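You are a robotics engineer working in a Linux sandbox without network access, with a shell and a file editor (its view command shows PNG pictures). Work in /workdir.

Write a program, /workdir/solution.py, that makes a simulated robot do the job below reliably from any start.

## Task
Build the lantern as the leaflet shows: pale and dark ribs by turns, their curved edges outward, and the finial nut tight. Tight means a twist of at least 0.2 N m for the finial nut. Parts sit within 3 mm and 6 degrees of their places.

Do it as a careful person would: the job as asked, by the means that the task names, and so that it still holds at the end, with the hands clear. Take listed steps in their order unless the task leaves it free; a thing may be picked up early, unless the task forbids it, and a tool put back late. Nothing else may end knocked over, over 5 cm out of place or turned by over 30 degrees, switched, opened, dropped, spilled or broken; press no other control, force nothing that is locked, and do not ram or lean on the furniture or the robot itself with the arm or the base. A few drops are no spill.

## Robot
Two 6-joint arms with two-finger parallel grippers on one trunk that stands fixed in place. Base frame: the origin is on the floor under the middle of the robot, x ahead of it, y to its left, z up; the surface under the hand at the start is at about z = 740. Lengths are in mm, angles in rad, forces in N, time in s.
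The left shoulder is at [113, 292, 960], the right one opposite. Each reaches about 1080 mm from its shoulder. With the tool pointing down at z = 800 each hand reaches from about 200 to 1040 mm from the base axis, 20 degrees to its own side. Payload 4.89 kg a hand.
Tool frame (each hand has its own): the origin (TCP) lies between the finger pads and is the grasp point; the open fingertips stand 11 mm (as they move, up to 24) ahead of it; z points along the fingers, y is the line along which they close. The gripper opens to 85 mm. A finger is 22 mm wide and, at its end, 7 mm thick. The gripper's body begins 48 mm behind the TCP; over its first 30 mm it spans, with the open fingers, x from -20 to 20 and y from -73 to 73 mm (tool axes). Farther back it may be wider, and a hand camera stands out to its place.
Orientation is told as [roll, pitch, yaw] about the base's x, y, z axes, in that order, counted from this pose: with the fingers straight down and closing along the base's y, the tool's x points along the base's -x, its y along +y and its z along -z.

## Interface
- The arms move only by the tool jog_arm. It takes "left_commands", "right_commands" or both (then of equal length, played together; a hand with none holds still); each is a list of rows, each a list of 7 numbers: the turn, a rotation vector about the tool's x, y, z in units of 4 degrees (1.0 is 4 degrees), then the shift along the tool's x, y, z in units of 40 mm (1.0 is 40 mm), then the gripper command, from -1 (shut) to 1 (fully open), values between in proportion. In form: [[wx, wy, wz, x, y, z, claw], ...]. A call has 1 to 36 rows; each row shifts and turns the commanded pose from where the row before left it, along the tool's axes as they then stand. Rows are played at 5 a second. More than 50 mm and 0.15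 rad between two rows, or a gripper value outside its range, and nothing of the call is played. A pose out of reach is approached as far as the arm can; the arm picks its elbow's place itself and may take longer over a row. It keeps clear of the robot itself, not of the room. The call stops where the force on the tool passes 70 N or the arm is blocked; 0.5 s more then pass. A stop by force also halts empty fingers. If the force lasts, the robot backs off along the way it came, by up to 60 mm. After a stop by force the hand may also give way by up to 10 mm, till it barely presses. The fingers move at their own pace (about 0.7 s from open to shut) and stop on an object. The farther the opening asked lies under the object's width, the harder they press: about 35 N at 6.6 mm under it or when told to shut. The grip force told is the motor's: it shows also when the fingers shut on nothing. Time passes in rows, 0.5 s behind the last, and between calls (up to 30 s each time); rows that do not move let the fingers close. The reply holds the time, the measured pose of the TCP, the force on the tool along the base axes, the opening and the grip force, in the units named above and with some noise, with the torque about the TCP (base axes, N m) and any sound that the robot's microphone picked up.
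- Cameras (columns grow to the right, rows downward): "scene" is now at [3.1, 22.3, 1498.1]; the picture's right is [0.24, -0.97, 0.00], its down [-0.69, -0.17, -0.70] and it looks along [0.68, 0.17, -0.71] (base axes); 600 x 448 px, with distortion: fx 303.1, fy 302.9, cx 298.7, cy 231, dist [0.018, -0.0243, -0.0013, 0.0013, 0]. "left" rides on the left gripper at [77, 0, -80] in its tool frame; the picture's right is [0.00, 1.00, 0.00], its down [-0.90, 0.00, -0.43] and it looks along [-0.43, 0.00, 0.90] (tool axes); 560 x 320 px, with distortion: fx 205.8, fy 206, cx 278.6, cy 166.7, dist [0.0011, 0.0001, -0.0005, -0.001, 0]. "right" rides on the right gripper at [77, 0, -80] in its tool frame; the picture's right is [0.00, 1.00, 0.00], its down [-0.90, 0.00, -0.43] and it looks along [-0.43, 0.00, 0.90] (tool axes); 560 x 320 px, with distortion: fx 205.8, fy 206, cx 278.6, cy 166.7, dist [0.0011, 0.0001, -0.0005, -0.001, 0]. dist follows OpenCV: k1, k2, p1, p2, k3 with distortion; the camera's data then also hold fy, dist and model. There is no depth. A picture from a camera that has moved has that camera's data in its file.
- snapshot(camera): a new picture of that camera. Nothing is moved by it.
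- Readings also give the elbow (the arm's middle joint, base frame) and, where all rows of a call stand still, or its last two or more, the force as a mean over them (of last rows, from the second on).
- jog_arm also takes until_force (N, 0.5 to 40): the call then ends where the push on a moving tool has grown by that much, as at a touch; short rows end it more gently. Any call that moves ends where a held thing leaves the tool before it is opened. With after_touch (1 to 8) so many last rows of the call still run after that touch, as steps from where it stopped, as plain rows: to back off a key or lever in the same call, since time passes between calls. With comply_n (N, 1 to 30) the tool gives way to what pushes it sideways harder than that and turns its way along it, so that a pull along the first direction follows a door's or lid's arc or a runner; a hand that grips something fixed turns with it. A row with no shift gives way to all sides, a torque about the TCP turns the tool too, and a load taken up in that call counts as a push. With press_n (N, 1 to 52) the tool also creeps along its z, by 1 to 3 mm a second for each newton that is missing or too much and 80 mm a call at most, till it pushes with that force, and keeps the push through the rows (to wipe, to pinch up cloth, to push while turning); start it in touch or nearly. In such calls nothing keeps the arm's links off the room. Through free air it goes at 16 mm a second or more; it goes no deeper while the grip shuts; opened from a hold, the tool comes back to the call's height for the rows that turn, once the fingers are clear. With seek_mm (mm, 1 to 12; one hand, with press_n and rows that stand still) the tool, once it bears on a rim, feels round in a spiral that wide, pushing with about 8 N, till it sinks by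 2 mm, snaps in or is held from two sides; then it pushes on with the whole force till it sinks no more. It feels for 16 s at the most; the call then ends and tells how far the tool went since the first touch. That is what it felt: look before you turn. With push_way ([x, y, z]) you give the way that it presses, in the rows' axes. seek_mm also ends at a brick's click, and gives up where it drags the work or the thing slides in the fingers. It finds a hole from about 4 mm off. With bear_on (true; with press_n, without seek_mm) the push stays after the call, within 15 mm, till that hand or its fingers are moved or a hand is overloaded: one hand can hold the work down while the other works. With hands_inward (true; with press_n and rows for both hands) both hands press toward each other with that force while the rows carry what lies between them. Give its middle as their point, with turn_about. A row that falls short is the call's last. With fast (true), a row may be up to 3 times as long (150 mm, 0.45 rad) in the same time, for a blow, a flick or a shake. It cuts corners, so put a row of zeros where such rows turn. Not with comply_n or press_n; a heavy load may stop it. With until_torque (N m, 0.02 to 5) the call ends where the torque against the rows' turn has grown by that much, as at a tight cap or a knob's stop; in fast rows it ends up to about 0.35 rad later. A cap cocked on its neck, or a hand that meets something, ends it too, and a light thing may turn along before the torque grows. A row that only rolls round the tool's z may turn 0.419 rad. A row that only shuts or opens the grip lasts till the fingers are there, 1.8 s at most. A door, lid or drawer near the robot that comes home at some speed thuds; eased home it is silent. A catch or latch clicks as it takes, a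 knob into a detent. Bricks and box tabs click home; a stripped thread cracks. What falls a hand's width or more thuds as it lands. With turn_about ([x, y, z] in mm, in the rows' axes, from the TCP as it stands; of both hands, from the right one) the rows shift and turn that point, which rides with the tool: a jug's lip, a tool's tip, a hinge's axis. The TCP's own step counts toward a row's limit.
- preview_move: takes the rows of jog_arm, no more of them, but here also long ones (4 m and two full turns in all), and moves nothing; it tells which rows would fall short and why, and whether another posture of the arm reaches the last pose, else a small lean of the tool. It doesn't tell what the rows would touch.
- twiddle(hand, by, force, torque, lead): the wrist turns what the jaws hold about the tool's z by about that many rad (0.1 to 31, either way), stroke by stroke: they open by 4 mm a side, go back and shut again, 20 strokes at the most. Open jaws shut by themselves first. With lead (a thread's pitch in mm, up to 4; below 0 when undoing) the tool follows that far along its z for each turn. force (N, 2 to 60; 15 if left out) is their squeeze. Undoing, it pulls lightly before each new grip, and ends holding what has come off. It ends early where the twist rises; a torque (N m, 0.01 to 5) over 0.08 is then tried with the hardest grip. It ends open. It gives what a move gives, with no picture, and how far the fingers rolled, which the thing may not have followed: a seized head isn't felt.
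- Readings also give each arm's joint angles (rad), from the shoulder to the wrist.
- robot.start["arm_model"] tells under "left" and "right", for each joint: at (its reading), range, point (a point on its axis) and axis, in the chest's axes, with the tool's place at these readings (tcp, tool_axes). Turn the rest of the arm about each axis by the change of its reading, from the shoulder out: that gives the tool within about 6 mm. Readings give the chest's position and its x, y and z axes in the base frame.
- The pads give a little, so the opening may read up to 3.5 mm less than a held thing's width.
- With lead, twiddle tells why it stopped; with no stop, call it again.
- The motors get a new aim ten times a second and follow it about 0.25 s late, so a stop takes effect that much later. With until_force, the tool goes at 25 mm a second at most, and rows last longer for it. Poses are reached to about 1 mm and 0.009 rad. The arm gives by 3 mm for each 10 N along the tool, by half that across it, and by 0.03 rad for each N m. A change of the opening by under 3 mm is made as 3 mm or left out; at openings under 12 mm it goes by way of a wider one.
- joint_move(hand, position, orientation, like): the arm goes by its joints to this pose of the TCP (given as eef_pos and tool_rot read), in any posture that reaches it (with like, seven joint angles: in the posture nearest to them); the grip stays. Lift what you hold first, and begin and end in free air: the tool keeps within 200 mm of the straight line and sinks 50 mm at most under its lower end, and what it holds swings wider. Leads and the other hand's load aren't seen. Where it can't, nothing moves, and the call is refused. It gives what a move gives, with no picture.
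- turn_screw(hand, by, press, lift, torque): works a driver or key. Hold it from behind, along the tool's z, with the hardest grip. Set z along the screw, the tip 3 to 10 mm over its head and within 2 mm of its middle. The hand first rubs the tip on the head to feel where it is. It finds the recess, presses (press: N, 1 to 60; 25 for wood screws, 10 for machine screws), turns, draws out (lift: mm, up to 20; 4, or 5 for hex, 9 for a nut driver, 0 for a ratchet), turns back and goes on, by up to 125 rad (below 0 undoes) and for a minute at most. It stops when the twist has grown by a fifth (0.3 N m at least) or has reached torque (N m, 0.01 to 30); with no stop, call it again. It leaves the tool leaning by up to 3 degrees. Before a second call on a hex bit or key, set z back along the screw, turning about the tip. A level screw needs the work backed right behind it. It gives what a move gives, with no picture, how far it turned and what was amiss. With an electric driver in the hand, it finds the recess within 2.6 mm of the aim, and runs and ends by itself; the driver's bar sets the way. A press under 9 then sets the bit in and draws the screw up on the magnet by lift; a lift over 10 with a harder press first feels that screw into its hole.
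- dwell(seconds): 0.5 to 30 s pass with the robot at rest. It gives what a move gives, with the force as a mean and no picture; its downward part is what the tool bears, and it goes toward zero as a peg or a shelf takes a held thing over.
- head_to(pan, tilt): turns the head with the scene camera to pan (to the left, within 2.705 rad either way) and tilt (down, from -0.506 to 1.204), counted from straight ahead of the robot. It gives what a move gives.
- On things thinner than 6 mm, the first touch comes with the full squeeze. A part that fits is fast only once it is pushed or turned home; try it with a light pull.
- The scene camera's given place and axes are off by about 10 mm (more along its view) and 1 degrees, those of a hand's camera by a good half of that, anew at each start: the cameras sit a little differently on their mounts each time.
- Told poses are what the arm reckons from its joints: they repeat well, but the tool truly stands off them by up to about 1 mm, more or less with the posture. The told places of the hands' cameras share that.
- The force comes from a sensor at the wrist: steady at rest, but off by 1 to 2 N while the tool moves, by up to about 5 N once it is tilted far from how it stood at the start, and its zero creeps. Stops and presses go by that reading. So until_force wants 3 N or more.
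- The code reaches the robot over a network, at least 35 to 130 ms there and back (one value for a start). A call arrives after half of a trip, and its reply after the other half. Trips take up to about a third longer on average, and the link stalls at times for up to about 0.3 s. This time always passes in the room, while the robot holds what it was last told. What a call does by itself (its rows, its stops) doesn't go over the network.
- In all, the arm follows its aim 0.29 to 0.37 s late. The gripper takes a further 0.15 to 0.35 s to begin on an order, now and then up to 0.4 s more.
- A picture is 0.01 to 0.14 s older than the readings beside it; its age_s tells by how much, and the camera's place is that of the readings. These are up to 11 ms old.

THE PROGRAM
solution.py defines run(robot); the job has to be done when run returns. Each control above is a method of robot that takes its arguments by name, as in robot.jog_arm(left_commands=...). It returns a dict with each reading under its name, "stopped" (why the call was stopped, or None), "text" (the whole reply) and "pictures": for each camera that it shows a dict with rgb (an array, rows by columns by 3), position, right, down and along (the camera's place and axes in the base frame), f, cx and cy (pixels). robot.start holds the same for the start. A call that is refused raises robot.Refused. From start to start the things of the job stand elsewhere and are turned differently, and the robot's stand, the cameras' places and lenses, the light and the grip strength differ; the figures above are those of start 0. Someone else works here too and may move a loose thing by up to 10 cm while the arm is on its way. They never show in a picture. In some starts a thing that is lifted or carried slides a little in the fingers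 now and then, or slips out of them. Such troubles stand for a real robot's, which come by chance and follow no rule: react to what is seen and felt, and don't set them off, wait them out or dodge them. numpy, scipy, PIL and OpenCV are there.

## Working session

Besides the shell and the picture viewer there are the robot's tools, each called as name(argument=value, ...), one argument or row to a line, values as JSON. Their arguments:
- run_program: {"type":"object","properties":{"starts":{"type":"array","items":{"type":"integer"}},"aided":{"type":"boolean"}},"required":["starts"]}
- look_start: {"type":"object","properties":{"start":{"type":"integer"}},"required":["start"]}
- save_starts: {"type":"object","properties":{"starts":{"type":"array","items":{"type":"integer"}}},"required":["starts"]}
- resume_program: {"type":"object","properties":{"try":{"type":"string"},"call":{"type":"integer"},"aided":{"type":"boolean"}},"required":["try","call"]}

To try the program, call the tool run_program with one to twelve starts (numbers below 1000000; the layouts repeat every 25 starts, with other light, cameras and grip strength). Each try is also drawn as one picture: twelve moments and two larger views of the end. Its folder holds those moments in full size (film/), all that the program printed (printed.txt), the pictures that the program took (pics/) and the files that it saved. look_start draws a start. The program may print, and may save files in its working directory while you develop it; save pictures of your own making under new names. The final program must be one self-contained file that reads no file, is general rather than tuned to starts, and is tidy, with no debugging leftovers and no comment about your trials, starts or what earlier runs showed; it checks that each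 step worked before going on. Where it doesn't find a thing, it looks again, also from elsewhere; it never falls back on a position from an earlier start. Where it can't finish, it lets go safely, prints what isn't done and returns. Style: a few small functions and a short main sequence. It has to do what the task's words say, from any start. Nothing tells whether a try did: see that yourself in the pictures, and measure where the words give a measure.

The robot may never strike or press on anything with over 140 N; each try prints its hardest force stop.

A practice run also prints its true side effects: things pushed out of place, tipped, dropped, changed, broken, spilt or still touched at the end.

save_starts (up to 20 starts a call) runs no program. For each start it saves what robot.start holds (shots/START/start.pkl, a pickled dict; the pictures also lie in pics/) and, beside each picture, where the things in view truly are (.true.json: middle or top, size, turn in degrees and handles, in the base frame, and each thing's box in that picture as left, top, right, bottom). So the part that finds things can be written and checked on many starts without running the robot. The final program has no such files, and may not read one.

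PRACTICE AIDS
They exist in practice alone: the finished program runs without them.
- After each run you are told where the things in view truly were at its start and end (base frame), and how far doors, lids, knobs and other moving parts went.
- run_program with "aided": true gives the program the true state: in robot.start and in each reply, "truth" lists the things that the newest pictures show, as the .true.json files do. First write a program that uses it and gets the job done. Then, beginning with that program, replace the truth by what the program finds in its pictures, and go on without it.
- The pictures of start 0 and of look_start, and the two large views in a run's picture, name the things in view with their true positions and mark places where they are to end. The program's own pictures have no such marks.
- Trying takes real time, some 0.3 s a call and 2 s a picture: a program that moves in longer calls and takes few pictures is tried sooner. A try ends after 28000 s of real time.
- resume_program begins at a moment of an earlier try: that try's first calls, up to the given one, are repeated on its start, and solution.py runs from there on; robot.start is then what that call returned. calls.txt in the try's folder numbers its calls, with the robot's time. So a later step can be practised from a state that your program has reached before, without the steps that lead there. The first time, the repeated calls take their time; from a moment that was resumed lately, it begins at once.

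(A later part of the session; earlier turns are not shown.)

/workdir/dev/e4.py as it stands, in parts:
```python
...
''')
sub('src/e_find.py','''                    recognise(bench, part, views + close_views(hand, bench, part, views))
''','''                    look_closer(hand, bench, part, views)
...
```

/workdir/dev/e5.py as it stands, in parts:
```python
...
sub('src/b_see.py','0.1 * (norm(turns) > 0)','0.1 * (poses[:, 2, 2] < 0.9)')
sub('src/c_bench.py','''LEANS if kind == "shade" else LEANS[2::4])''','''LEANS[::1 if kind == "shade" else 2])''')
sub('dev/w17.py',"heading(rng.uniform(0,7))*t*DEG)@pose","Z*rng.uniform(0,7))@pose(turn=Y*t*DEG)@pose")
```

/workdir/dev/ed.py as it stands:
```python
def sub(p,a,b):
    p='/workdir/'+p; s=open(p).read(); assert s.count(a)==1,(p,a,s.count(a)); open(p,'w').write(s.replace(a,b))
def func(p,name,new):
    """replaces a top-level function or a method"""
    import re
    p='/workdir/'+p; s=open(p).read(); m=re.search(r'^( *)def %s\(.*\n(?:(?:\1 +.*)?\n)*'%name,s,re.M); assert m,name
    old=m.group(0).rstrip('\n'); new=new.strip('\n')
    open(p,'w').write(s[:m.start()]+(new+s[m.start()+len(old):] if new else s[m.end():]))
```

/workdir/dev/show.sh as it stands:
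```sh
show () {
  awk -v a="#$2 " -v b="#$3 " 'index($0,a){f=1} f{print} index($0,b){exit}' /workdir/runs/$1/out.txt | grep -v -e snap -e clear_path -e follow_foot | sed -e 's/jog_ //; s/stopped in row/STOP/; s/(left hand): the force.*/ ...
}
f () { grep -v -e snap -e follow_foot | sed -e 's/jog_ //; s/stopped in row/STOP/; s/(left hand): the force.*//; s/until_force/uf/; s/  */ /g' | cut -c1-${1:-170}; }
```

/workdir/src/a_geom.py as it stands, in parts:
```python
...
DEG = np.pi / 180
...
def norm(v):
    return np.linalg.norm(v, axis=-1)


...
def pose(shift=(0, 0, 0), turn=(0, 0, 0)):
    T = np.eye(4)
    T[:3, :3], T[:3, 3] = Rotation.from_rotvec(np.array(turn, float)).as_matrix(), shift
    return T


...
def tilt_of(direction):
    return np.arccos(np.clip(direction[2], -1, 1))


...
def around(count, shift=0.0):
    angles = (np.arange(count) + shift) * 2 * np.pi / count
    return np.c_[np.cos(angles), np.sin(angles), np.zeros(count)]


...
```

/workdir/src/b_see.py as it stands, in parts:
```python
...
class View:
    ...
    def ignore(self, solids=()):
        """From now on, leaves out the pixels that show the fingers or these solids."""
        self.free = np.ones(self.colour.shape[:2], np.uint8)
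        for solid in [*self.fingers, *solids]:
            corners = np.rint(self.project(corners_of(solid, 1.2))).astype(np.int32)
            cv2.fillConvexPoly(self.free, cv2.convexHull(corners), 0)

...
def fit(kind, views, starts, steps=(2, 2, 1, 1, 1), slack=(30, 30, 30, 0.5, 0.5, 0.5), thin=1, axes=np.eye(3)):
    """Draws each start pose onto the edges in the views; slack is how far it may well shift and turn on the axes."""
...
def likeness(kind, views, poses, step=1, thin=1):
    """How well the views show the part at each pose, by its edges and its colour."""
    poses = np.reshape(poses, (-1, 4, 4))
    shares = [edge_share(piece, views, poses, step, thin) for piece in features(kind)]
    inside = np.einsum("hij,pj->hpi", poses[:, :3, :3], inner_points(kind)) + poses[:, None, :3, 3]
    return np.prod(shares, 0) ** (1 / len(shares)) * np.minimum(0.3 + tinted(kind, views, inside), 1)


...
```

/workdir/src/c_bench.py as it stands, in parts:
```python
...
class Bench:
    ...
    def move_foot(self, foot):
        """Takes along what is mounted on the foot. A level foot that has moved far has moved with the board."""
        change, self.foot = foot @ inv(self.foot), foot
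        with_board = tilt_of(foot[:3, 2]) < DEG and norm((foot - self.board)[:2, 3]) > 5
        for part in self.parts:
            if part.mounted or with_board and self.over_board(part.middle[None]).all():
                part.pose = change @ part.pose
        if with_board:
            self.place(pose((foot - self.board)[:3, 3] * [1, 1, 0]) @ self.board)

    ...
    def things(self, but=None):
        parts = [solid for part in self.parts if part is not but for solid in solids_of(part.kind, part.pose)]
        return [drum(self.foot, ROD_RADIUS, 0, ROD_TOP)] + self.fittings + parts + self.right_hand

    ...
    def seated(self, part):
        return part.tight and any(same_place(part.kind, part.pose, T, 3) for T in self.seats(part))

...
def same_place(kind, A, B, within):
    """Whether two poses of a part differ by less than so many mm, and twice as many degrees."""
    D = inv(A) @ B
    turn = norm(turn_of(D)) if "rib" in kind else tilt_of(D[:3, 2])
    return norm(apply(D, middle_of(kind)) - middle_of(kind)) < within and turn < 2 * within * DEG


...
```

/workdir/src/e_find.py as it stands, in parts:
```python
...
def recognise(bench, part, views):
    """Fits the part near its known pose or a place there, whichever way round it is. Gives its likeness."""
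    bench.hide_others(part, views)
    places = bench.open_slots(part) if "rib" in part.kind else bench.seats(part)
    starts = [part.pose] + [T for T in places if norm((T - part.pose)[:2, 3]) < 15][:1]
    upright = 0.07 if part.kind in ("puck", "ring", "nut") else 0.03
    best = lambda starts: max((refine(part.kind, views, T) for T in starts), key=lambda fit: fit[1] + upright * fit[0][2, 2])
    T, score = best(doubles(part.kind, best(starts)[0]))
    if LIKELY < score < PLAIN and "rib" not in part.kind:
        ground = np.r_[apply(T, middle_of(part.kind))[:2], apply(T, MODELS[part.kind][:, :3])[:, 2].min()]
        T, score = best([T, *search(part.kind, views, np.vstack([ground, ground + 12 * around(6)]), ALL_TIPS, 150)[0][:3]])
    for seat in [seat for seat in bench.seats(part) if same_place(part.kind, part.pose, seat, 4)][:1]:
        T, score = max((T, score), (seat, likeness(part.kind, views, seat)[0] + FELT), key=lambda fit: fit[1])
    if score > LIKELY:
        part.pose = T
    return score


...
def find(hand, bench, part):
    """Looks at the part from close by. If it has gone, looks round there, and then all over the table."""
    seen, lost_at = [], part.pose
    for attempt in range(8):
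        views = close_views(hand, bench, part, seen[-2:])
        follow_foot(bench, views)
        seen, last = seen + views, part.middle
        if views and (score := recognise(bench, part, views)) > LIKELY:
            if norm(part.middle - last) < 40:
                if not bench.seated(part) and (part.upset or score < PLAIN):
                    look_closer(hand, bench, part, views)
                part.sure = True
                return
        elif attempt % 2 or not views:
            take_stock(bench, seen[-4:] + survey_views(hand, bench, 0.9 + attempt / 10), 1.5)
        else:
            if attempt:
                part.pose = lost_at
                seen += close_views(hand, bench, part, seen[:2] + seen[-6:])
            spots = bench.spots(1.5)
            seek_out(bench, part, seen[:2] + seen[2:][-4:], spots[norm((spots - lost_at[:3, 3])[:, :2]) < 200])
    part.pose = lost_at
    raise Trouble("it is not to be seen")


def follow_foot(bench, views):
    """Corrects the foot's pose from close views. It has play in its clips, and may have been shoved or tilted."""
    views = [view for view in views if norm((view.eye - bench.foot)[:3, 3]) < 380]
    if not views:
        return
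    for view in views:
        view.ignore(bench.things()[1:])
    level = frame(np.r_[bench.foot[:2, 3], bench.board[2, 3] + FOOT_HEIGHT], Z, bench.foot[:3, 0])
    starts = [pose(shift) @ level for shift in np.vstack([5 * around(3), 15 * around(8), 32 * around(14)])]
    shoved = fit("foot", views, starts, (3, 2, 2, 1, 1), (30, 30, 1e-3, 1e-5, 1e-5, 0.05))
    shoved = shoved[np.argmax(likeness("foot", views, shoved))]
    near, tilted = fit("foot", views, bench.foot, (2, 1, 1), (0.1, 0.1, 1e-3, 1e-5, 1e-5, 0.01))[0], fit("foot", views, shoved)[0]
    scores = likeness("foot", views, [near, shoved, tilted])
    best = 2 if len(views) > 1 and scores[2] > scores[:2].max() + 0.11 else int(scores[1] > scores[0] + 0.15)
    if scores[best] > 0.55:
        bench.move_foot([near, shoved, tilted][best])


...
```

```bash
cd /workdir/dev; cat > e6.py <<'EOF'
from ed import *
func('src/e_find.py','follow_foot','''
def follow_foot(bench, views):
    """Corrects the foot's pose from close views. It has play in its clips, and may have been shoved with the board."""
    views = [view for view in views if norm((view.eye - bench.foot)[:3, 3]) < 380]
    if not views:
        return
    for view in views:
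        view.ignore(bench.things()[1:])
    near = fit("foot", views, bench.foot, (2, 1, 1), (0.1, 0.1, 1e-3, 1e-5, 1e-5, 0.01))
    starts = [pose(shift) @ bench.foot for shift in np.vstack([5 * around(3), 15 * around(8), 32 * around(14)])]
    poses = [*near, *fit("foot", views, starts, (3, 2, 2, 1, 1), (30, 30, 1e-3, 1e-5, 1e-5, 0.05))]
    scores = likeness("foot", views, poses)
    best = np.argmax(scores) if scores.max() > 2 * scores[0] else 0
    if scores[best] > 0.55:
        bench.move_foot(poses[best])
''')
sub('src/c_bench.py','A level foot that has moved far','A foot that has moved far')
sub('src/c_bench.py','with_board = tilt_of(foot[:3, 2]) < DEG and norm','with_board = norm')
sub('src/c_bench.py','same_place(part.kind, part.pose, T, 3)','same_place(part.kind, part.pose, T, 4)')
sub('src/e_find.py','same_place(part.kind, part.pose, seat, 4)','same_place(part.kind, part.pose, seat, 5)')
EOF
python3 e6.py; cd ..; . dev/show.sh; awk '/INJECT drop/{f=1} f' runs/023_start358/out.txt | f 190 | grep -v clear_path | head -64
```

```text
 INJECT drop at row 6 of 13
 #326 t=725 l 1 [605.3 293.7 983.3] F [0.1 0.2 0. ] gap 0.0 
PRINT The nut: it slipped out of the fingers.
recover nut
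 #327 t=727 l 1 [605.3 293.7 983.3] F [0. 0.4 0. ] gap 14.0 
 #328 t=730 l 5 {'uf': 15} [ 605.1 293.7 1043.7] F [ 0.2 -0.2 -0.2] gap 14.0 
find nut
 #329 t=732 l 4 [593.3 297.2 927.2] F [0.4 0.5 0.6] gap 14.0 
 #331 t=735 l 10 [491.9 263.1 890.8] F [-0.6 0.7 1.6] gap 14.0 
 recognise (0.0s) nut 0.02 [605.9 293.6 749.1] tilt 0.0 x -11 ERR [ 5.9 -51.4 -1.9] true tilt 153 yaw 71.0
 seek_out (0.1s) nut 0.67 [600.3 343. 749.4] tilt 14.3 x 11 ERR [ 1.2 0.8 -2. ] true tilt 153 yaw 71.0
 #333 t=739 l 16 [570.9 231.2 890.8] F [-1.5 0.4 0.9] gap 14.0 
 #335 t=742 l 13 [610.6 336.9 926.9] F [0. 0.1 0.4] gap 14.0 
 recognise (0.2s) nut 0.64 [599.5 345.7 750.4] tilt 0.1 x 11 ERR [-0.5 0.7 -0.6] true tilt 153 yaw 71.0
 #337 t=746 l 9 [659.3 242.7 892. ] F [-1. -0.4 0.3] gap 14.0 
 #339 t=751 l 21 [589.2 339.4 928.8] F [-0.3 0.1 0.5] gap 14.0 
 recognise (0.1s) nut 0.65 [599.5 345.2 750.6] tilt 0.4 x 7 ERR [-0.5 0.2 -0.4] true tilt 153 yaw 71.0
 look_closer (0.5s) nut [598.9 350.1 773.5] tilt 156.0 x 97 ERR [-0.5 0.2 -0.4] true tilt 153 yaw 71.0
 plan_seating (0.0s) None
 plan_seating (0.5s) lean 0 width 27 open 47 at [600.4 338. 746.2] tilt 24.0 x -83
 plan_regrip (0.6s) None
 plan_handover (0.7s) lean 140 width 27 open 47 at [597.5 343.8 779.9] tilt 162.2 x -95
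take nut
 #341 t=755 l 11 [590.3 327.3 837.2] F [-0.6 0.4 0.2] gap 14.0 
 #342 t=757 l 1 [590.3 327.3 837.1] F [-0.5 0.4 0.4] gap 46.8 
 shift_of (0.0s) nut 1.0 edges 0.45 ERR [-0.5 0.2 -0.4] true tilt 153 yaw 71.0
 #344 t=760 l 8 {'uf': 8} [597.6 343.7 779.9] F [-0.6 0.3 0.3] gap 46.8 
 #345 t=762 l 1 [597.7 343.7 780. ] F [-0.1 0.2 0.9] gap 26.8 
 #346 t=765 l 4 {'uf': 20} [598. 344. 824.9] F [-0.7 0.3 -0.5] gap 26.8 
hand_over
 #347 t=770 r 24 [ 570.5 150.9 1010.2] F [-0.6 -1.4 -3.7] gap 38.0 
 #348 t=777 l 28 [ 667.4 255.8 1025.6] F [ 0.9 -0.3 -1.3] gap 26.8 
 #349 t=778 r 3 [ 610.3 195.5 1012.3] F [-0.5 -1.2 -3.7] gap 38.0 
 #350 t=779 r 3 [ 610.4 195.4 1012.2] F [-0.8 -1.1 -3.7] gap 38.0 
 #351 t=780 r 1 {'uf': 15} [ 609.9 196. 1009.4] F [-0.3 -1. -3.4] gap 38.0 
 #352 t=783 r 8 {'uf': 8} [ 650.9 239.5 1009. ] F [ 0.6 -5. -3.3] gap 38.3 
 #353 t=785 r 1 [ 652.9 237.7 1008.2] F [ 4.3 -7.8 -3.2] gap 23.9 
 #354 t=787 l 1 [ 665.9 258.6 1026. ] F [ 1. -0.4 -0.4] gap 40.9 
 #355 t=790 l 4 {'uf': 15} [ 685.1 276.6 1078.5] F [ 1. -0.2 -0.8] gap 40.9 
 #356 t=792 l 4 [ 684.1 276.5 1159.7] F [ 1. -0.1 -0.3] gap 40.9 
 #357 t=797 r 23 [ 650.3 240.6 1008.9] F [-0.3 -0.7 -3.7] gap 23.9 
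find nut
 #358 t=800 l 11 [ 722.1 355. 1139.2] F [ 1.9 -0.6 -0.2] gap 40.9 
 #360 t=804 l 12 [ 603.6 355. 1138.5] F [0.9 0.4 0.6] gap 40.9 
 recognise (0.2s) nut 0.59 [666.2 250.5 994.3] tilt 0.0 x -173 ERR [ 0.2 -0.5 -2.7] true tilt 1 yaw -165.0
 #362 t=812 l 36 [ 666.7 131.9 1136.1] F [-1.2 0. 1.2] gap 40.9 
 #364 t=813 l 2 [ 666.6 131.8 1136.1] F [-1.3 0.1 1.1] gap 40.9 
 recognise (0.4s) nut 0.55 [665.6 250.3 994.1] tilt 0.1 x -154 ERR [-0.4 -0.7 -2.9] true tilt 1 yaw -165.0
 look_closer (0.8s) nut [665.6 250.3 994.1] tilt 0.1 x -154 ERR [-0.4 -0.7 -2.9] true tilt 1 yaw -165.0
 plan_seating (0.0s) None
 plan_seating (0.3s) None
 plan_seating (0.5s) lean 0 width 27 open 47 at [ 665.6 250.2 1024. ] tilt 179.9 x 26
 plan_regrip (7.6s) None
set_down
 #366 t=823 r 2 {'uf': 20} [ 650.3 240.6 1029.3] F [-0.2 -1. -5. ] gap 23.9 
 #367 t=826 r 19 [ 623. 239.5 1028.4] F [-0.3 -0.5 -2.6] gap 23.9 right hand out of reach, approached as far as the arm can: row 11 (row 11: the arm would meet t
 #368 t=827 r 10 [ 622.9 239.6 1029. ] F [-0.4 -0.4 -2.6] gap 23.9 right hand out of reach, approached as far as the arm can: row 1 (row 1: the arm would meet the
PRINT The nut: the right hand was held up.
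recover nut
 #369 t=828 l 1 [ 666.7 131.8 1136.1] F [-1.5 0. 1.2] gap 40.9 
 #370 t=829 l 5 {'uf': 15} [ 666.3 129.4 1138.2] F [-1.1 0.3 0.9] gap 40.9 left hand out of reach, approached as far as the arm can: row 1 (row 1: the arm would meet the 
find nut
 #371 t=831 l 17 [ 650.8 166.3 1153.2] F [ 1.1 -3.3 0.6] gap 41.2 left hand out of reach, approached as far as the arm can: row 6 (row 6: the arm would meet the 
 #372 t=832 l 12 [ 650.9 166.4 1153.1] F [ 1. -3.3 0.7] gap 41.2 left hand out of reach, approached as far as the arm can: row 1 (row 1: the arm would meet the 
```

```bash
cd /workdir; . dev/show.sh; awk '/INJECT drop/{f=1} f' runs/023_start345/out.txt | f 170 | grep -v clear_path | awk '/plan_handover/{f=1} f' | head -42
```

```text
 plan_handover (0.3s) lean 180 width 27 open 47 at [563.7 145.5 776.5] tilt 180.0 x -135
take nut
 #380 t=844 l 13 [563.1 145.5 837. ] F [-0.9 -0.2 0.3] gap 14.1 
 #381 t=845 l 1 [563.1 145.6 837. ] F [-0.8 -0.2 0.3] gap 46.6 
 shift_of (0.0s) nut 1.7 edges 0.58 ERR [0.7 0.5 0.6] true tilt 180 yaw 166.0
 #383 t=848 l 8 {'uf': 8} [563.5 145.4 776.9] F [-0.5 -0.3 0.4] gap 46.6 
 #384 t=850 l 1 [563.4 145.4 776.9] F [-0.3 0. 0.8] gap 26.3 
 #385 t=853 l 4 {'uf': 20} [563.2 145.4 821.8] F [-0.3 -0.1 -1.1] gap 26.3 
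hand_over
 #386 t=859 r 26 [ 562.8 85.7 1007.5] F [ 3.4 -0.8 -2.4] gap 38.5 
 #387 t=860 r 3 [ 562.9 85.7 1007.5] F [ 3.5 -0.8 -2.7] gap 38.5 
 #388 t=861 r 1 {'uf': 15} [ 565.4 85.2 1008.5] F [ 3.6 0.2 -2.1] gap 38.5 
 #389 t=866 l 16 [ 662.9 181.9 1022.3] F [-0.9 -0.5 -0.9] gap 26.3 
 #390 t=867 r 3 [ 608.3 127.1 1008.1] F [ 3.6 -0.2 -2.3] gap 38.5 
 #391 t=870 r 8 {'uf': 8} [ 638.9 157.9 1008.1] F [ 2.5 -0.4 -2.6] gap 38.5 STOP 8 (right hand): the force on the tool changed by as much as was asked (hand on t
PRINT The nut: the right hand met something on its way to it.
recover nut
park
 #392 t=871 r 1 [ 638.9 157.7 1008.1] F [ 2.8 -0.4 -3. ] gap 38.5 
 #393 t=874 r 4 {'uf': 15} [ 596.5 115.7 1007.5] F [ 4. 0.4 -2. ] gap 38.5 
 #394 t=880 r 29 [ 399.8 -400.1 1102.6] F [-0.3 0.9 0.5] gap 38.5 
 #395 t=882 r 3 [ 400. -400. 1102.6] F [-0.5 0.8 0.8] gap 38.5 
 #396 t=883 r 1 {'uf': 15} [ 400. -399.9 1099.5] F [-0.6 1.1 1. ] gap 38.5 
set_down
 #397 t=884 l 1 {'uf': 20} [ 664.6 184.1 1028.4] F [-0.4 -0.1 -1.1] gap 26.3 
 #398 t=886 l 6 [ 552.2 221.9 1028.4] F [ 0.1 0.7 -0.7] gap 26.3 
 #399 t=894 l 36 {'uf': 5} [552.4 222.2 888.4] F [-0.9 0.1 -0.7] gap 26.3 
 #400 t=901 l 35 {'uf': 5} [552.1 222.9 777. ] F [-0.1 -0.3 0.3] gap 26.3 STOP 31 
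 #401 t=902 l 1 [552.1 222.9 777. ] F [-0.6 -0.1 0.7] gap 40.7 
 #402 t=905 l 4 {'uf': 15} [551.8 222.8 836.7] F [-0.5 -0.3 -0.8] gap 40.7 
find nut
 #403 t=907 l 4 [539.5 223. 928.9] F [-0.1 0.2 -0.4] gap 40.7 
 #405 t=910 l 10 [448.1 163.8 891.8] F [0. 0. 0.8] gap 40.7 
 recognise (0.2s) nut 0.53 [542.8 220.2 767.9] tilt 123.4 x 89 ERR [ 1.4 0.2 -0.7] true tilt 180 yaw 123.0
 #407 t=913 l 10 [535.6 163.8 925.5] F [-0.8 -0.8 0.5] gap 40.7 
 #409 t=917 l 14 [563.2 216.7 927.5] F [-0.7 -0.2 0.1] gap 40.7 
 recognise (0.4s) nut 0.63 [551.2 223.1 772.6] tilt 179.6 x 5 ERR [ 0.2 0.2 -1.4] true tilt 180 yaw 123.0
 look_closer (0.8s) nut [551.2 223.2 772.6] tilt 180.0 x 180 ERR [ 0.2 0.2 -1.4] true tilt 180 yaw 123.0
 plan_seating (0.0s) None
 plan_seating (0.6s) lean 0 width 27 open 47 at [551.2 223.2 742.7] tilt 0.0 x 0
 plan_regrip (0.7s) None
 plan_handover (0.1s) lean 180 width 27 open 47 at [551.2 223.2 774.5] tilt 180.0 x -180
```

```bash
cd /workdir && ls && wc -l src/*.py && cat dev/build.sh
```

```text
__pycache__
dev
pics
runs
shots
solution.py
src
src_v20
src_v21
start0
v
  256 src/a_geom.py
  395 src/b_see.py
  455 src/c_bench.py
  118 src/d_hand.py
  193 src/e_find.py
  229 src/f_job.py
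 1646 total
#!/bin/sh
# dev/build.sh [extra dev files...]  -> solution.py ; no arguments = clean final build
cd /workdir; cat src/[a-z]_*.py "$@" > solution.py; python3 -c "import ast;ast.parse(open('solution.py').read())" && wc -l solution.py
```

```bash
cd /workdir && cat src/f_job.py
```

```text
# ---------------------------------------------------------------- handling the parts

PARKED = hand_pose([400, 400, TABLE_HEIGHT + 360], 0)
NEARLY_DOWN = {"puck": 7, "ring": 7, "shade": 9, "crown": 4, "roof": 6, "nut": 3}  # From here on nothing holds it up.


def take(left, right, bench, part, grip, opening):
    """Makes sure that the part is still where it was seen, grips it and lifts it clear."""
    left.opening = min(left.opening, opening)
    travel(left, bench, back(part.pose @ grip.pose, APPROACH))
    left.open(opening)
    if shift_of(bench, part, [left.look()]) > 4:
        raise Trouble("it isn't where it was seen")
    rise, on_rod = rise_for(bench, part.kind, part.pose), bench.depth(part.kind, part.pose) > 0
    T = up(part.pose @ grip.pose, -1.5 if part.tried else 0)
    part.tried.append(pads_at(T, grip.width))
    if not left.feel(T, 8, 8) and norm((left.tool - T)[:3, 3]) > 2.5:
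        raise Trouble("the fingers met something on their way to it")
    if grip.squared:
        left.open(0)
        left.feel(up(left.aim, LIFT), 20, 8)
        grip, part.pose = grip.squared, left.tool @ inv(grip.squared.pose)
    left.shut_on(part, grip)
    if right.part:
        park(right, bench)
    if part.kind == "nut" and on_rod:
        unscrew(left)
    if not left.feel(up(left.aim, rise), 20, 15):
        left.let_go()
        raise Trouble("it is caught")
    part.tried.clear()


def lower(hand, bench, target):
    """Lowers the held part to the target, feeling round and turning it a little where it catches."""
    part = hand.part
    depth, height = bench.depth(part.kind, target), lambda: part.middle[2] - apply(target, middle_of(part.kind))[2]
    down, is_rib = NEARLY_DOWN.get(part.kind, 2), "rib" in part.kind
    for turn in (0,) if is_rib else (0, 1.5, -1.5, 3, -3):
        T = pose(target[:3, 3] + Z * (min(height(), depth) + 3), Z * turn * DEG) @ pose(-target[:3, 3]) @ target @ hand.grip.pose
        if hand.feel(T, 6):
            hand.settle(T, inv(hand.grip.pose)[:3, 3])
        for _ in range(3):
            hand.feel(up(hand.aim, -height() - 4), 6)
            if height() > down and not is_rib:
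                look_in_hand(hand)
            if height() < down or not depth:
                return
            before = height()
            hand.seek()
            if height() < (RIB_TAB - 4 if is_rib else down):
                return
            if height() > before - 2:
                break
    raise Trouble("it doesn't go down to its place")


def gauge(hand, bench, slot):
    """Stands the held rib on the foot beside its slot, to feel how far it has slid in the fingers."""
    beside = up(slot @ pose(Y * RIB_THICKNESS), RIB_TAB)
    travel(hand, bench, up(beside, HOVER) @ hand.grip.pose)
    if hand.feel(up(beside, -SLIDE) @ hand.grip.pose, 5):
        raise Trouble("it doesn't meet the foot")
    hand.grip = hand.grip._replace(pose=up(hand.grip.pose, (hand.part.pose - beside)[2, 3]))
    hand.play([up(hand.aim, 3)])


def put(hand, bench, target):
    part = hand.part
    depth = bench.depth(part.kind, target)
    if "rib" in part.kind:
        gauge(hand, bench, target)
    else:
        travel(hand, bench, up(target, depth + HOVER) @ hand.grip.pose)
        look_in_hand(hand)
    if part.kind == "nut" and depth:
        lower(hand, bench, up(target, THREAD_DEPTH))
        tighten(hand, target)
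    else:
        lower(hand, bench, target)
    hand.let_go()


def tighten(hand, seat):
    nut, hand.part, hand.opening = hand.part, None, release_gap(hand.grip)
    for _ in range(5):
        hand.call("twiddle", hand=hand.side, by=31, force=15, torque=NUT_TWIST, lead=THREAD_PITCH)
        if "rose to the torque" in hand.stop:
            nut.pose, nut.tight = seat, True
            return
    raise Trouble("it doesn't draw tight")


def unscrew(hand):
    nut, hand.part, nut.tight = hand.part, None, False
    for _ in range(4):
        hand.call("twiddle", hand=hand.side, by=-31, force=30, lead=-THREAD_PITCH)
        if hand.stop:
            break
    nut.pose = hand.tool @ inv(hand.grip.pose)
    hand.shut_on(nut, hand.grip)


def hand_over(left, right, bench, hold, R):
    """Passes the part to the right hand, which rolls it upright."""
    part, right.opening = left.part, release_gap(hold)
    bench.right_hand = hand_solids(back(R, 2 * APPROACH), right.opening)
    right.go(back(R, 2 * APPROACH))
    travel(left, bench, R @ inv(hold.pose) @ left.grip.pose)
    R = part.pose @ hold.pose
    right.go(back(R, APPROACH))
    if not right.feel(R, 8, 8):
        raise Trouble("the right hand met something on its way to it")
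    right.shut_on(part, hold)
    left.let_go()
    left.go(lifted(left.aim, R[2, 3] + 150))
    right.go(max(vise_poses(bench), key=lambda V: (V @ inv(hold.pose))[2, 2]))
    bench.right_hand = hand_solids(right.tool, right.gap)


def park(right, bench):
    right.let_go()
    right.go(back(right.aim, APPROACH), right.mirrored(PARKED))
    bench.right_hand = []


def set_down(hand, bench):
    """Lowers what the hand holds onto a free spot of the board, a round part upright if the grip allows."""
    part, spots, height = hand.part, bench.free_spots(hand.part)[:10], bench.board[2, 3] + 280
    T = hand_pose(min(apply(hand.mirror, spots), key=lambda spot: norm(spot - SHOULDER)), 0)
    if hand.side == "left" and "rib" not in part.kind:
        target = best_place(bench, part, hand.grip, [pose(spot, Z * k * np.pi / 4) for spot in spots for k in range(8)])
        T = T if target is None else target @ hand.grip.pose
    hand.feel(up(hand.aim, max(0, height - hand.aim[2, 3])), 20, 15)
    hand.go(hand.mirrored(lifted(T, height)))
    hand.feel(up(hand.aim, -280), 5)
    hand.let_go()


def push(hand, bench, part, start, end):
    """Shoves the part along with the tips of the shut fingers."""
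    hand.open(0)
    travel(hand, bench, back(start, APPROACH))
    part.sure = False
    part.tried.append(pads_at(start, 0))
    if hand.feel(start, 6, 8):
        hand.feel(end, 8, 8)
        part.pose = pose((hand.tool - start)[:3, 3] / 2) @ part.pose
    hand.feel(up(hand.aim, LIFT), 15, 15)


def advance(left, right, bench, part):
    """Takes the part to its seat, or else a step nearer to a grip that suits its seat. Failed grips come last."""
    if right.part and norm(part.middle - right.tool[:3, 3]) > RIB_HEIGHT:
        park(right, bench)
    grips = [grip._replace(cost=grip.cost + 20 * repeats(part.pose @ grip.pose, grip.width, part.tried))
             for grip in grips_of(part.kind)]
    if plan := plan_seating(bench, part, part.pose, grips) or plan_regrip(bench, part, grips):
        take(left, right, bench, part, *plan[:2])
        put(left, bench, plan[2])
    elif right.part:
        set_down(right, bench)
        park(right, bench)
    elif plan := plan_handover(bench, part, grips):
        take(left, right, bench, part, *plan[:2])
        hand_over(left, right, bench, *plan[2:])
    elif plan := plan_push(bench, part):
        push(left, bench, part, *plan)
    else:
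        raise Trouble("there is no way to grip it")


def recover(left, right, bench, part):
    """After a mishap, empties the left hand. A rib that it still holds goes to the right one, to be gripped anew."""
    part.sure, part.upset, passing = False, True, bool(bench.right_hand)
    if passing and not right.part:
        park(right, bench)
    if right.part or not left.part:
        left.let_go()
    elif meeting := "rib" in part.kind and not passing and plan_meeting(bench, part.kind, left.grip):
        hand_over(left, right, bench, *meeting)
    else:
        set_down(left, bench)
    while bench.support(part, part.pose) > 3:
        part.pose = up(part.pose, -3)


def mount(left, right, bench, part):
    """Works on the part until pictures show it in its seat."""
    mishap = None
    for _ in range(16):
        try:
            if mishap:
                mishap = recover(left, right, bench, part)
            if not part.sure:
                find(left, bench, part)
            if bench.seated(part):
                part.mounted = True
                return
            advance(left, right, bench, part)
        except Trouble as trouble:
            mishap = trouble
            print(f"The {part.kind}: {trouble}.")
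    raise Trouble(f"the {part.kind} doesn't get to its place")


def run(robot):
    left, right = Hand(robot, "left"), Hand(robot, "right")
    to_do, bench = list(STEPS), None
    try:
        right.go(right.mirrored(PARKED))
        bench = find_kit(left)
        for kind in STEPS:
            loose = [part for part in bench.parts if part.kind == kind and not part.mounted]
            part = max(loose, key=lambda part: norm(part.middle - SHOULDER))
            mount(left, right, bench, part)
            to_do.pop(0)
        print("The lantern is built and its nut is tight.")
    except (Trouble, ValueError) as trouble:
        print(f"Stopped: {trouble}. Not mounted: {', '.join(to_do)}.")
    try:
        for hand in (left, right):
            if hand.part:
                set_down(hand, bench)
        left.go(lifted(left.aim, TABLE_HEIGHT + 360))
    except Trouble as trouble:
        print(f"While clearing the hands: {trouble}.")
```

```bash
cd /workdir && cat src/a_geom.py
```

```text
"""Builds the lantern of the leaflet with the left hand.

Lengths are in mm and angles in rad. A pose is a 4x4 matrix. A part's own frame has its origin
in the middle of its underside and z along its axis; a rib's x points to its curved edge.
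"""
from collections import namedtuple
from contextlib import suppress
from functools import lru_cache

import cv2
import numpy as np
from scipy import ndimage, sparse
from scipy.spatial.transform import Rotation

X, Y, Z = np.eye(3)
DEG = np.pi / 180

# The kit: radius and height of the round parts, and the height of their seats over the foot's top.
SIZE = {"puck": (25.5, 17), "ring": (21, 12), "shade": (29.5, 98),
        "crown": (66, 20), "roof": (29, 22), "nut": (13.5, 24)}
SEAT = {"puck": 0, "ring": 17, "shade": 0, "crown": 100, "roof": 120, "nut": 142}
FOOT_HEIGHT, BOARD_HEIGHT = 26, 10
ROD_RADIUS, ROD_TOP = 3.5, 154
BOSS_RADIUS, DISC_HEIGHT = 14, 6
SLOT_CIRCLE = 50
RACKS, RACK_SLOTS = (-255, 255), (-45, 5, 55, 105)
RIB_HEIGHT, RIB_TAB, RIB_SHOULDER, RIB_THICKNESS, TAB_WIDTH = 124, 15, 115, 6, 16
RIB_HOLE, HOLE_PITCH = np.array([3.0, 0, 65]), 13
THREAD_DEPTH, THREAD_PITCH, NUT_TWIST = 7, 1.25, 0.3
STEPS = ["puck", "ring", "shade"] + 4 * ["pale rib"] + 4 * ["dark rib"] + ["crown", "roof", "nut"]

# The left arm: its upright axis at shoulder height, its links and its wrist.
SHOULDER = np.array([60.0, 420.0, 960.0])
UPPER_ARM, FOREARM, WRIST, WRIST_OFFSET, TOOL_LENGTH = 425, 392, 100, 134, 242
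TWIST_LIMIT, FOLDED, TRUNK = 2.9, 600, 200
CAMERA = np.array([77.0, 0, -80])
WIDE_OPEN = 85


class Trouble(Exception):
    """A step didn't work."""


# ---------------------------------------------------------------- poses

def norm(v):
    return np.linalg.norm(v, axis=-1)


def unit(v):
    return np.asarray(v, float) / norm(v)[..., None]


def pose(shift=(0, 0, 0), turn=(0, 0, 0)):
    T = np.eye(4)
    T[:3, :3], T[:3, 3] = Rotation.from_rotvec(np.array(turn, float)).as_matrix(), shift
    return T


def frame(origin, z, x):
    """The pose with this z axis whose x axis comes nearest to x."""
    y = unit(np.cross(z, x))
    T = pose(origin)
    T[:3, :3] = np.c_[np.cross(y, unit(z)), y, unit(z)]
    return T


def inv(T):
    return np.linalg.inv(T)


def apply(T, points):
    return np.asarray(points, float) @ T[:3, :3].T + T[:3, 3]


def turn_of(T):
    return Rotation.from_matrix(T[:3, :3]).as_rotvec()


def tilt_of(direction):
    return np.arccos(np.clip(direction[2], -1, 1))


def up(T, height):
    return pose(Z * height) @ T


def back(T, distance):
    return T @ pose(-Z * distance)


def heading(angle):
    return np.array([np.cos(angle), np.sin(angle), 0.0])


def around(count, shift=0.0):
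    angles = (np.arange(count) + shift) * 2 * np.pi / count
    return np.c_[np.cos(angles), np.sin(angles), np.zeros(count)]


def hand_pose(point, yaw, lean=0.0):
    """The tool at a point, fingers down, then swung toward yaw by lean; its camera lies behind."""
    return pose(point, Z * yaw) @ pose(turn=Y * (np.pi - lean))


# ---------------------------------------------------------------- the arm's shape and reach

def wrist_axes(point, z):
    """The wrist's middle, the normal of the arm's plane and the axis of the fifth joint."""
    middle = point - TOOL_LENGTH * z
    x, y, _ = middle - SHOULDER
    side = heading(np.arctan2(y, x) + np.arcsin(min(1, WRIST_OFFSET / np.hypot(x, y))) + np.pi / 2)
    return middle, side, unit(np.cross(z, side))


def twist_of(T):
    """The angle of the last joint at this pose."""
    fifth = wrist_axes(T[:3, 3], T[:3, 2])[2]
    return np.arctan2(-fifth @ T[:3, 1], -fifth @ T[:3, 0])


def with_twist(point, z, twist):
    return frame(point, z, -wrist_axes(point, z)[2]) @ pose(turn=-Z * twist)


def spare_reach(T):
    """How much farther the arm could stretch at this pose."""
    middle, side, fifth = wrist_axes(T[:3, 3], T[:3, 2])
    return UPPER_ARM + FOREARM - norm(middle - WRIST * fifth + WRIST_OFFSET * side - SHOULDER)


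def reachable(T, margin=5):
    x, y, _ = apply(T, -Z * TOOL_LENGTH)
    off_trunk = x + min(y, 0) > TRUNK + margin
    return off_trunk and margin < spare_reach(T) < FOLDED - margin and abs(twist_of(T)) < TWIST_LIMIT - margin / 100


def beads(start, end, radius, count):
    """Balls (x, y, z, radius) along a line."""
    return np.c_[np.linspace(start, end, count), np.full(count, radius)]


def block(xs, ys, zs, radius=0.0):
    grid = np.stack(np.meshgrid(xs, ys, zs), -1).reshape(-1, 3)
    return np.c_[grid, np.full(len(grid), radius)]


def arm_balls(T):
    middle, side, fifth = wrist_axes(T[:3, 3], T[:3, 2])
    knee = middle - WRIST * fifth
    end = knee + WRIST_OFFSET * side
    span = min(norm(end - SHOULDER), UPPER_ARM + FOREARM)
    along = unit(end - SHOULDER)
    part = (span ** 2 + UPPER_ARM ** 2 - FOREARM ** 2) / (2 * span)
    elbow = SHOULDER + part * along + np.sqrt(max(0, UPPER_ARM ** 2 - part ** 2)) * np.cross(along, side)
    return np.vstack([beads(middle, knee - 22 * fifth, 43, 7), beads(knee, end + 22 * side, 43, 8),
                      beads(end, elbow, 43, 14)])


def fingertip(gap):
    """How far the fingertips stand ahead of the TCP at this opening."""
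    return np.sqrt(57.15 ** 2 - (gap / 2 - 5.4) ** 2) - 32.7


def finger_balls(gap):
    tip, y = fingertip(gap), gap / 2
    one = np.vstack([block([-10, -3, 3, 10], [y + 1, y + 6], tip - np.array([1, 7, 14, 22]), 1),
                     block([-4, 4], [y + 6], tip - np.array([12, 20, 28, 36]), 7),
                     block([-8, 0, 8], [y + 6, y + 15, y + 24], [tip - 47], 8),
                     beads([0, y + 24, tip - 50], [0, 62, -72 - gap / 4], 8, 7)])
    return np.vstack([one, one * [1, -1, 1, 1]])


BODY_BALLS = np.vstack([block([-10, 0, 10], [-24, -12, 0, 12, 24], [-58], 10),
                        block([-8, 8], [-32, -16, 0, 16, 32], [-74, -90], 12),
                        beads([0, 0, -125], [0, 0, -260], 40, 10),
                        block([-50, -40], [-11, 0, 11], [-91, -104, -118], 8),
                        beads([38, 0, -122], [72, 0, -110], 9, 4), beads([84, -5, -100], [84, 5, -100], 20, 2)])


def part_balls(kind):
    """A carried part as balls in its own frame."""
    if "rib" in kind:
        return block([-10, 4, 17], [0], np.linspace(4, RIB_HEIGHT - 4, 14), 4)
    radius, height = SIZE[kind]
    rim, top = (radius - 3) * around(int(radius)), DISC_HEIGHT if kind == "crown" else height
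    return np.vstack([np.c_[rim + Z * z, np.full(len(rim), 3)] for z in np.linspace(3, top - 3, 2 + top // 15)])


def moved(T, balls):
    return np.c_[apply(T, balls[:, :3]), balls[:, 3]]


def hand_balls(poses, gap, load=()):
    """The hand, what it carries and the arm at each of these poses."""
    balls = np.vstack([BODY_BALLS, finger_balls(gap), *load])
    return np.vstack([part for T in poses for part in (moved(T, balls), arm_balls(T))])


def between(A, B, step=40, angle=0.12):
    """Tool poses from A (left out) to B, such that the last joint keeps within its range."""
    a, b = twist_of(A), twist_of(B)
    swing = norm(A[:3, 2] - B[:3, 2])
    turn = max(norm(turn_of(inv(A) @ B)), abs(b - a)) + swing / 4
    count = int(max(norm(B[:3, 3] - A[:3, 3]) / step, turn / angle)) + 1
    return [with_twist(A[:3, 3] * (1 - s) + B[:3, 3] * s, unit(A[:3, 2] * (1 - s) + B[:3, 2] * s), a + (b - a) * s)
            for s in np.arange(1, count + 1) / count]


# ---------------------------------------------------------------- things to keep clear of

def box(T, low, high):
    """A solid: the way into its own frame, its half sizes, and whether it is round."""
    return inv(T @ pose(np.add(low, high) / 2)), np.subtract(high, low) / 2, False


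def drum(T, radius, low, high):
    return box(T, (-radius, -radius, low), (radius, radius, high))[:2] + (True,)


def corners_of(solid, margin):
    to_solid, half, is_round = solid
    rim = around(16) if is_round else around(4, 0.5) * np.sqrt(2)
    return apply(inv(to_solid), np.vstack([rim + Z, rim - Z]) * (half + margin))


def solids_of(kind, T):
    if "rib" in kind:
        return [box(T, (-14, -3, RIB_TAB), (21, 3, RIB_SHOULDER)), box(T, (-8, -3, 0), (8, 3, RIB_HEIGHT))]
    radius, height = SIZE[kind]
    if kind in ("crown", "roof"):
        return [drum(T, radius, 0, DISC_HEIGHT + (kind == "roof") * 5), drum(T, BOSS_RADIUS, 0, height)]
    return [drum(T, radius, 0, height)]


def finger_solids(T, gap):
    tip, y = fingertip(gap), gap / 2
    return [box(T @ pose(turn=Z * turn), low, high) for turn in (0, np.pi)
            for low, high in (((-11, y, tip - 38), (11, y + 8, tip)), ((-13, y + 1, -75), (13, y + 32, tip - 37)))]


def hand_solids(T, gap):
    return finger_solids(T, gap) + [box(T, (-20, -62, -100), (20, 62, -48)), drum(T, 42, -290, -85),
                                    box(T, (-58, -25, -130), (104, 25, -80))]


def distances(balls, solid):
    to_solid, half, is_round = solid
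    x, y, z = np.abs(apply(to_solid, balls[:, :3])).T
    out = np.array([np.hypot(x, y) - half[0], z - half[2]] if is_round else [x - half[0], y - half[1], z - half[2]])
    return np.sqrt(np.square(np.maximum(out, 0)).sum(0)) + np.minimum(out.max(0), 0) - balls[:, 3]


def clearance(balls, solids):
    """The least distance between these balls and these solids."""
    return min(distances(balls, solid).min() for solid in solids)
```

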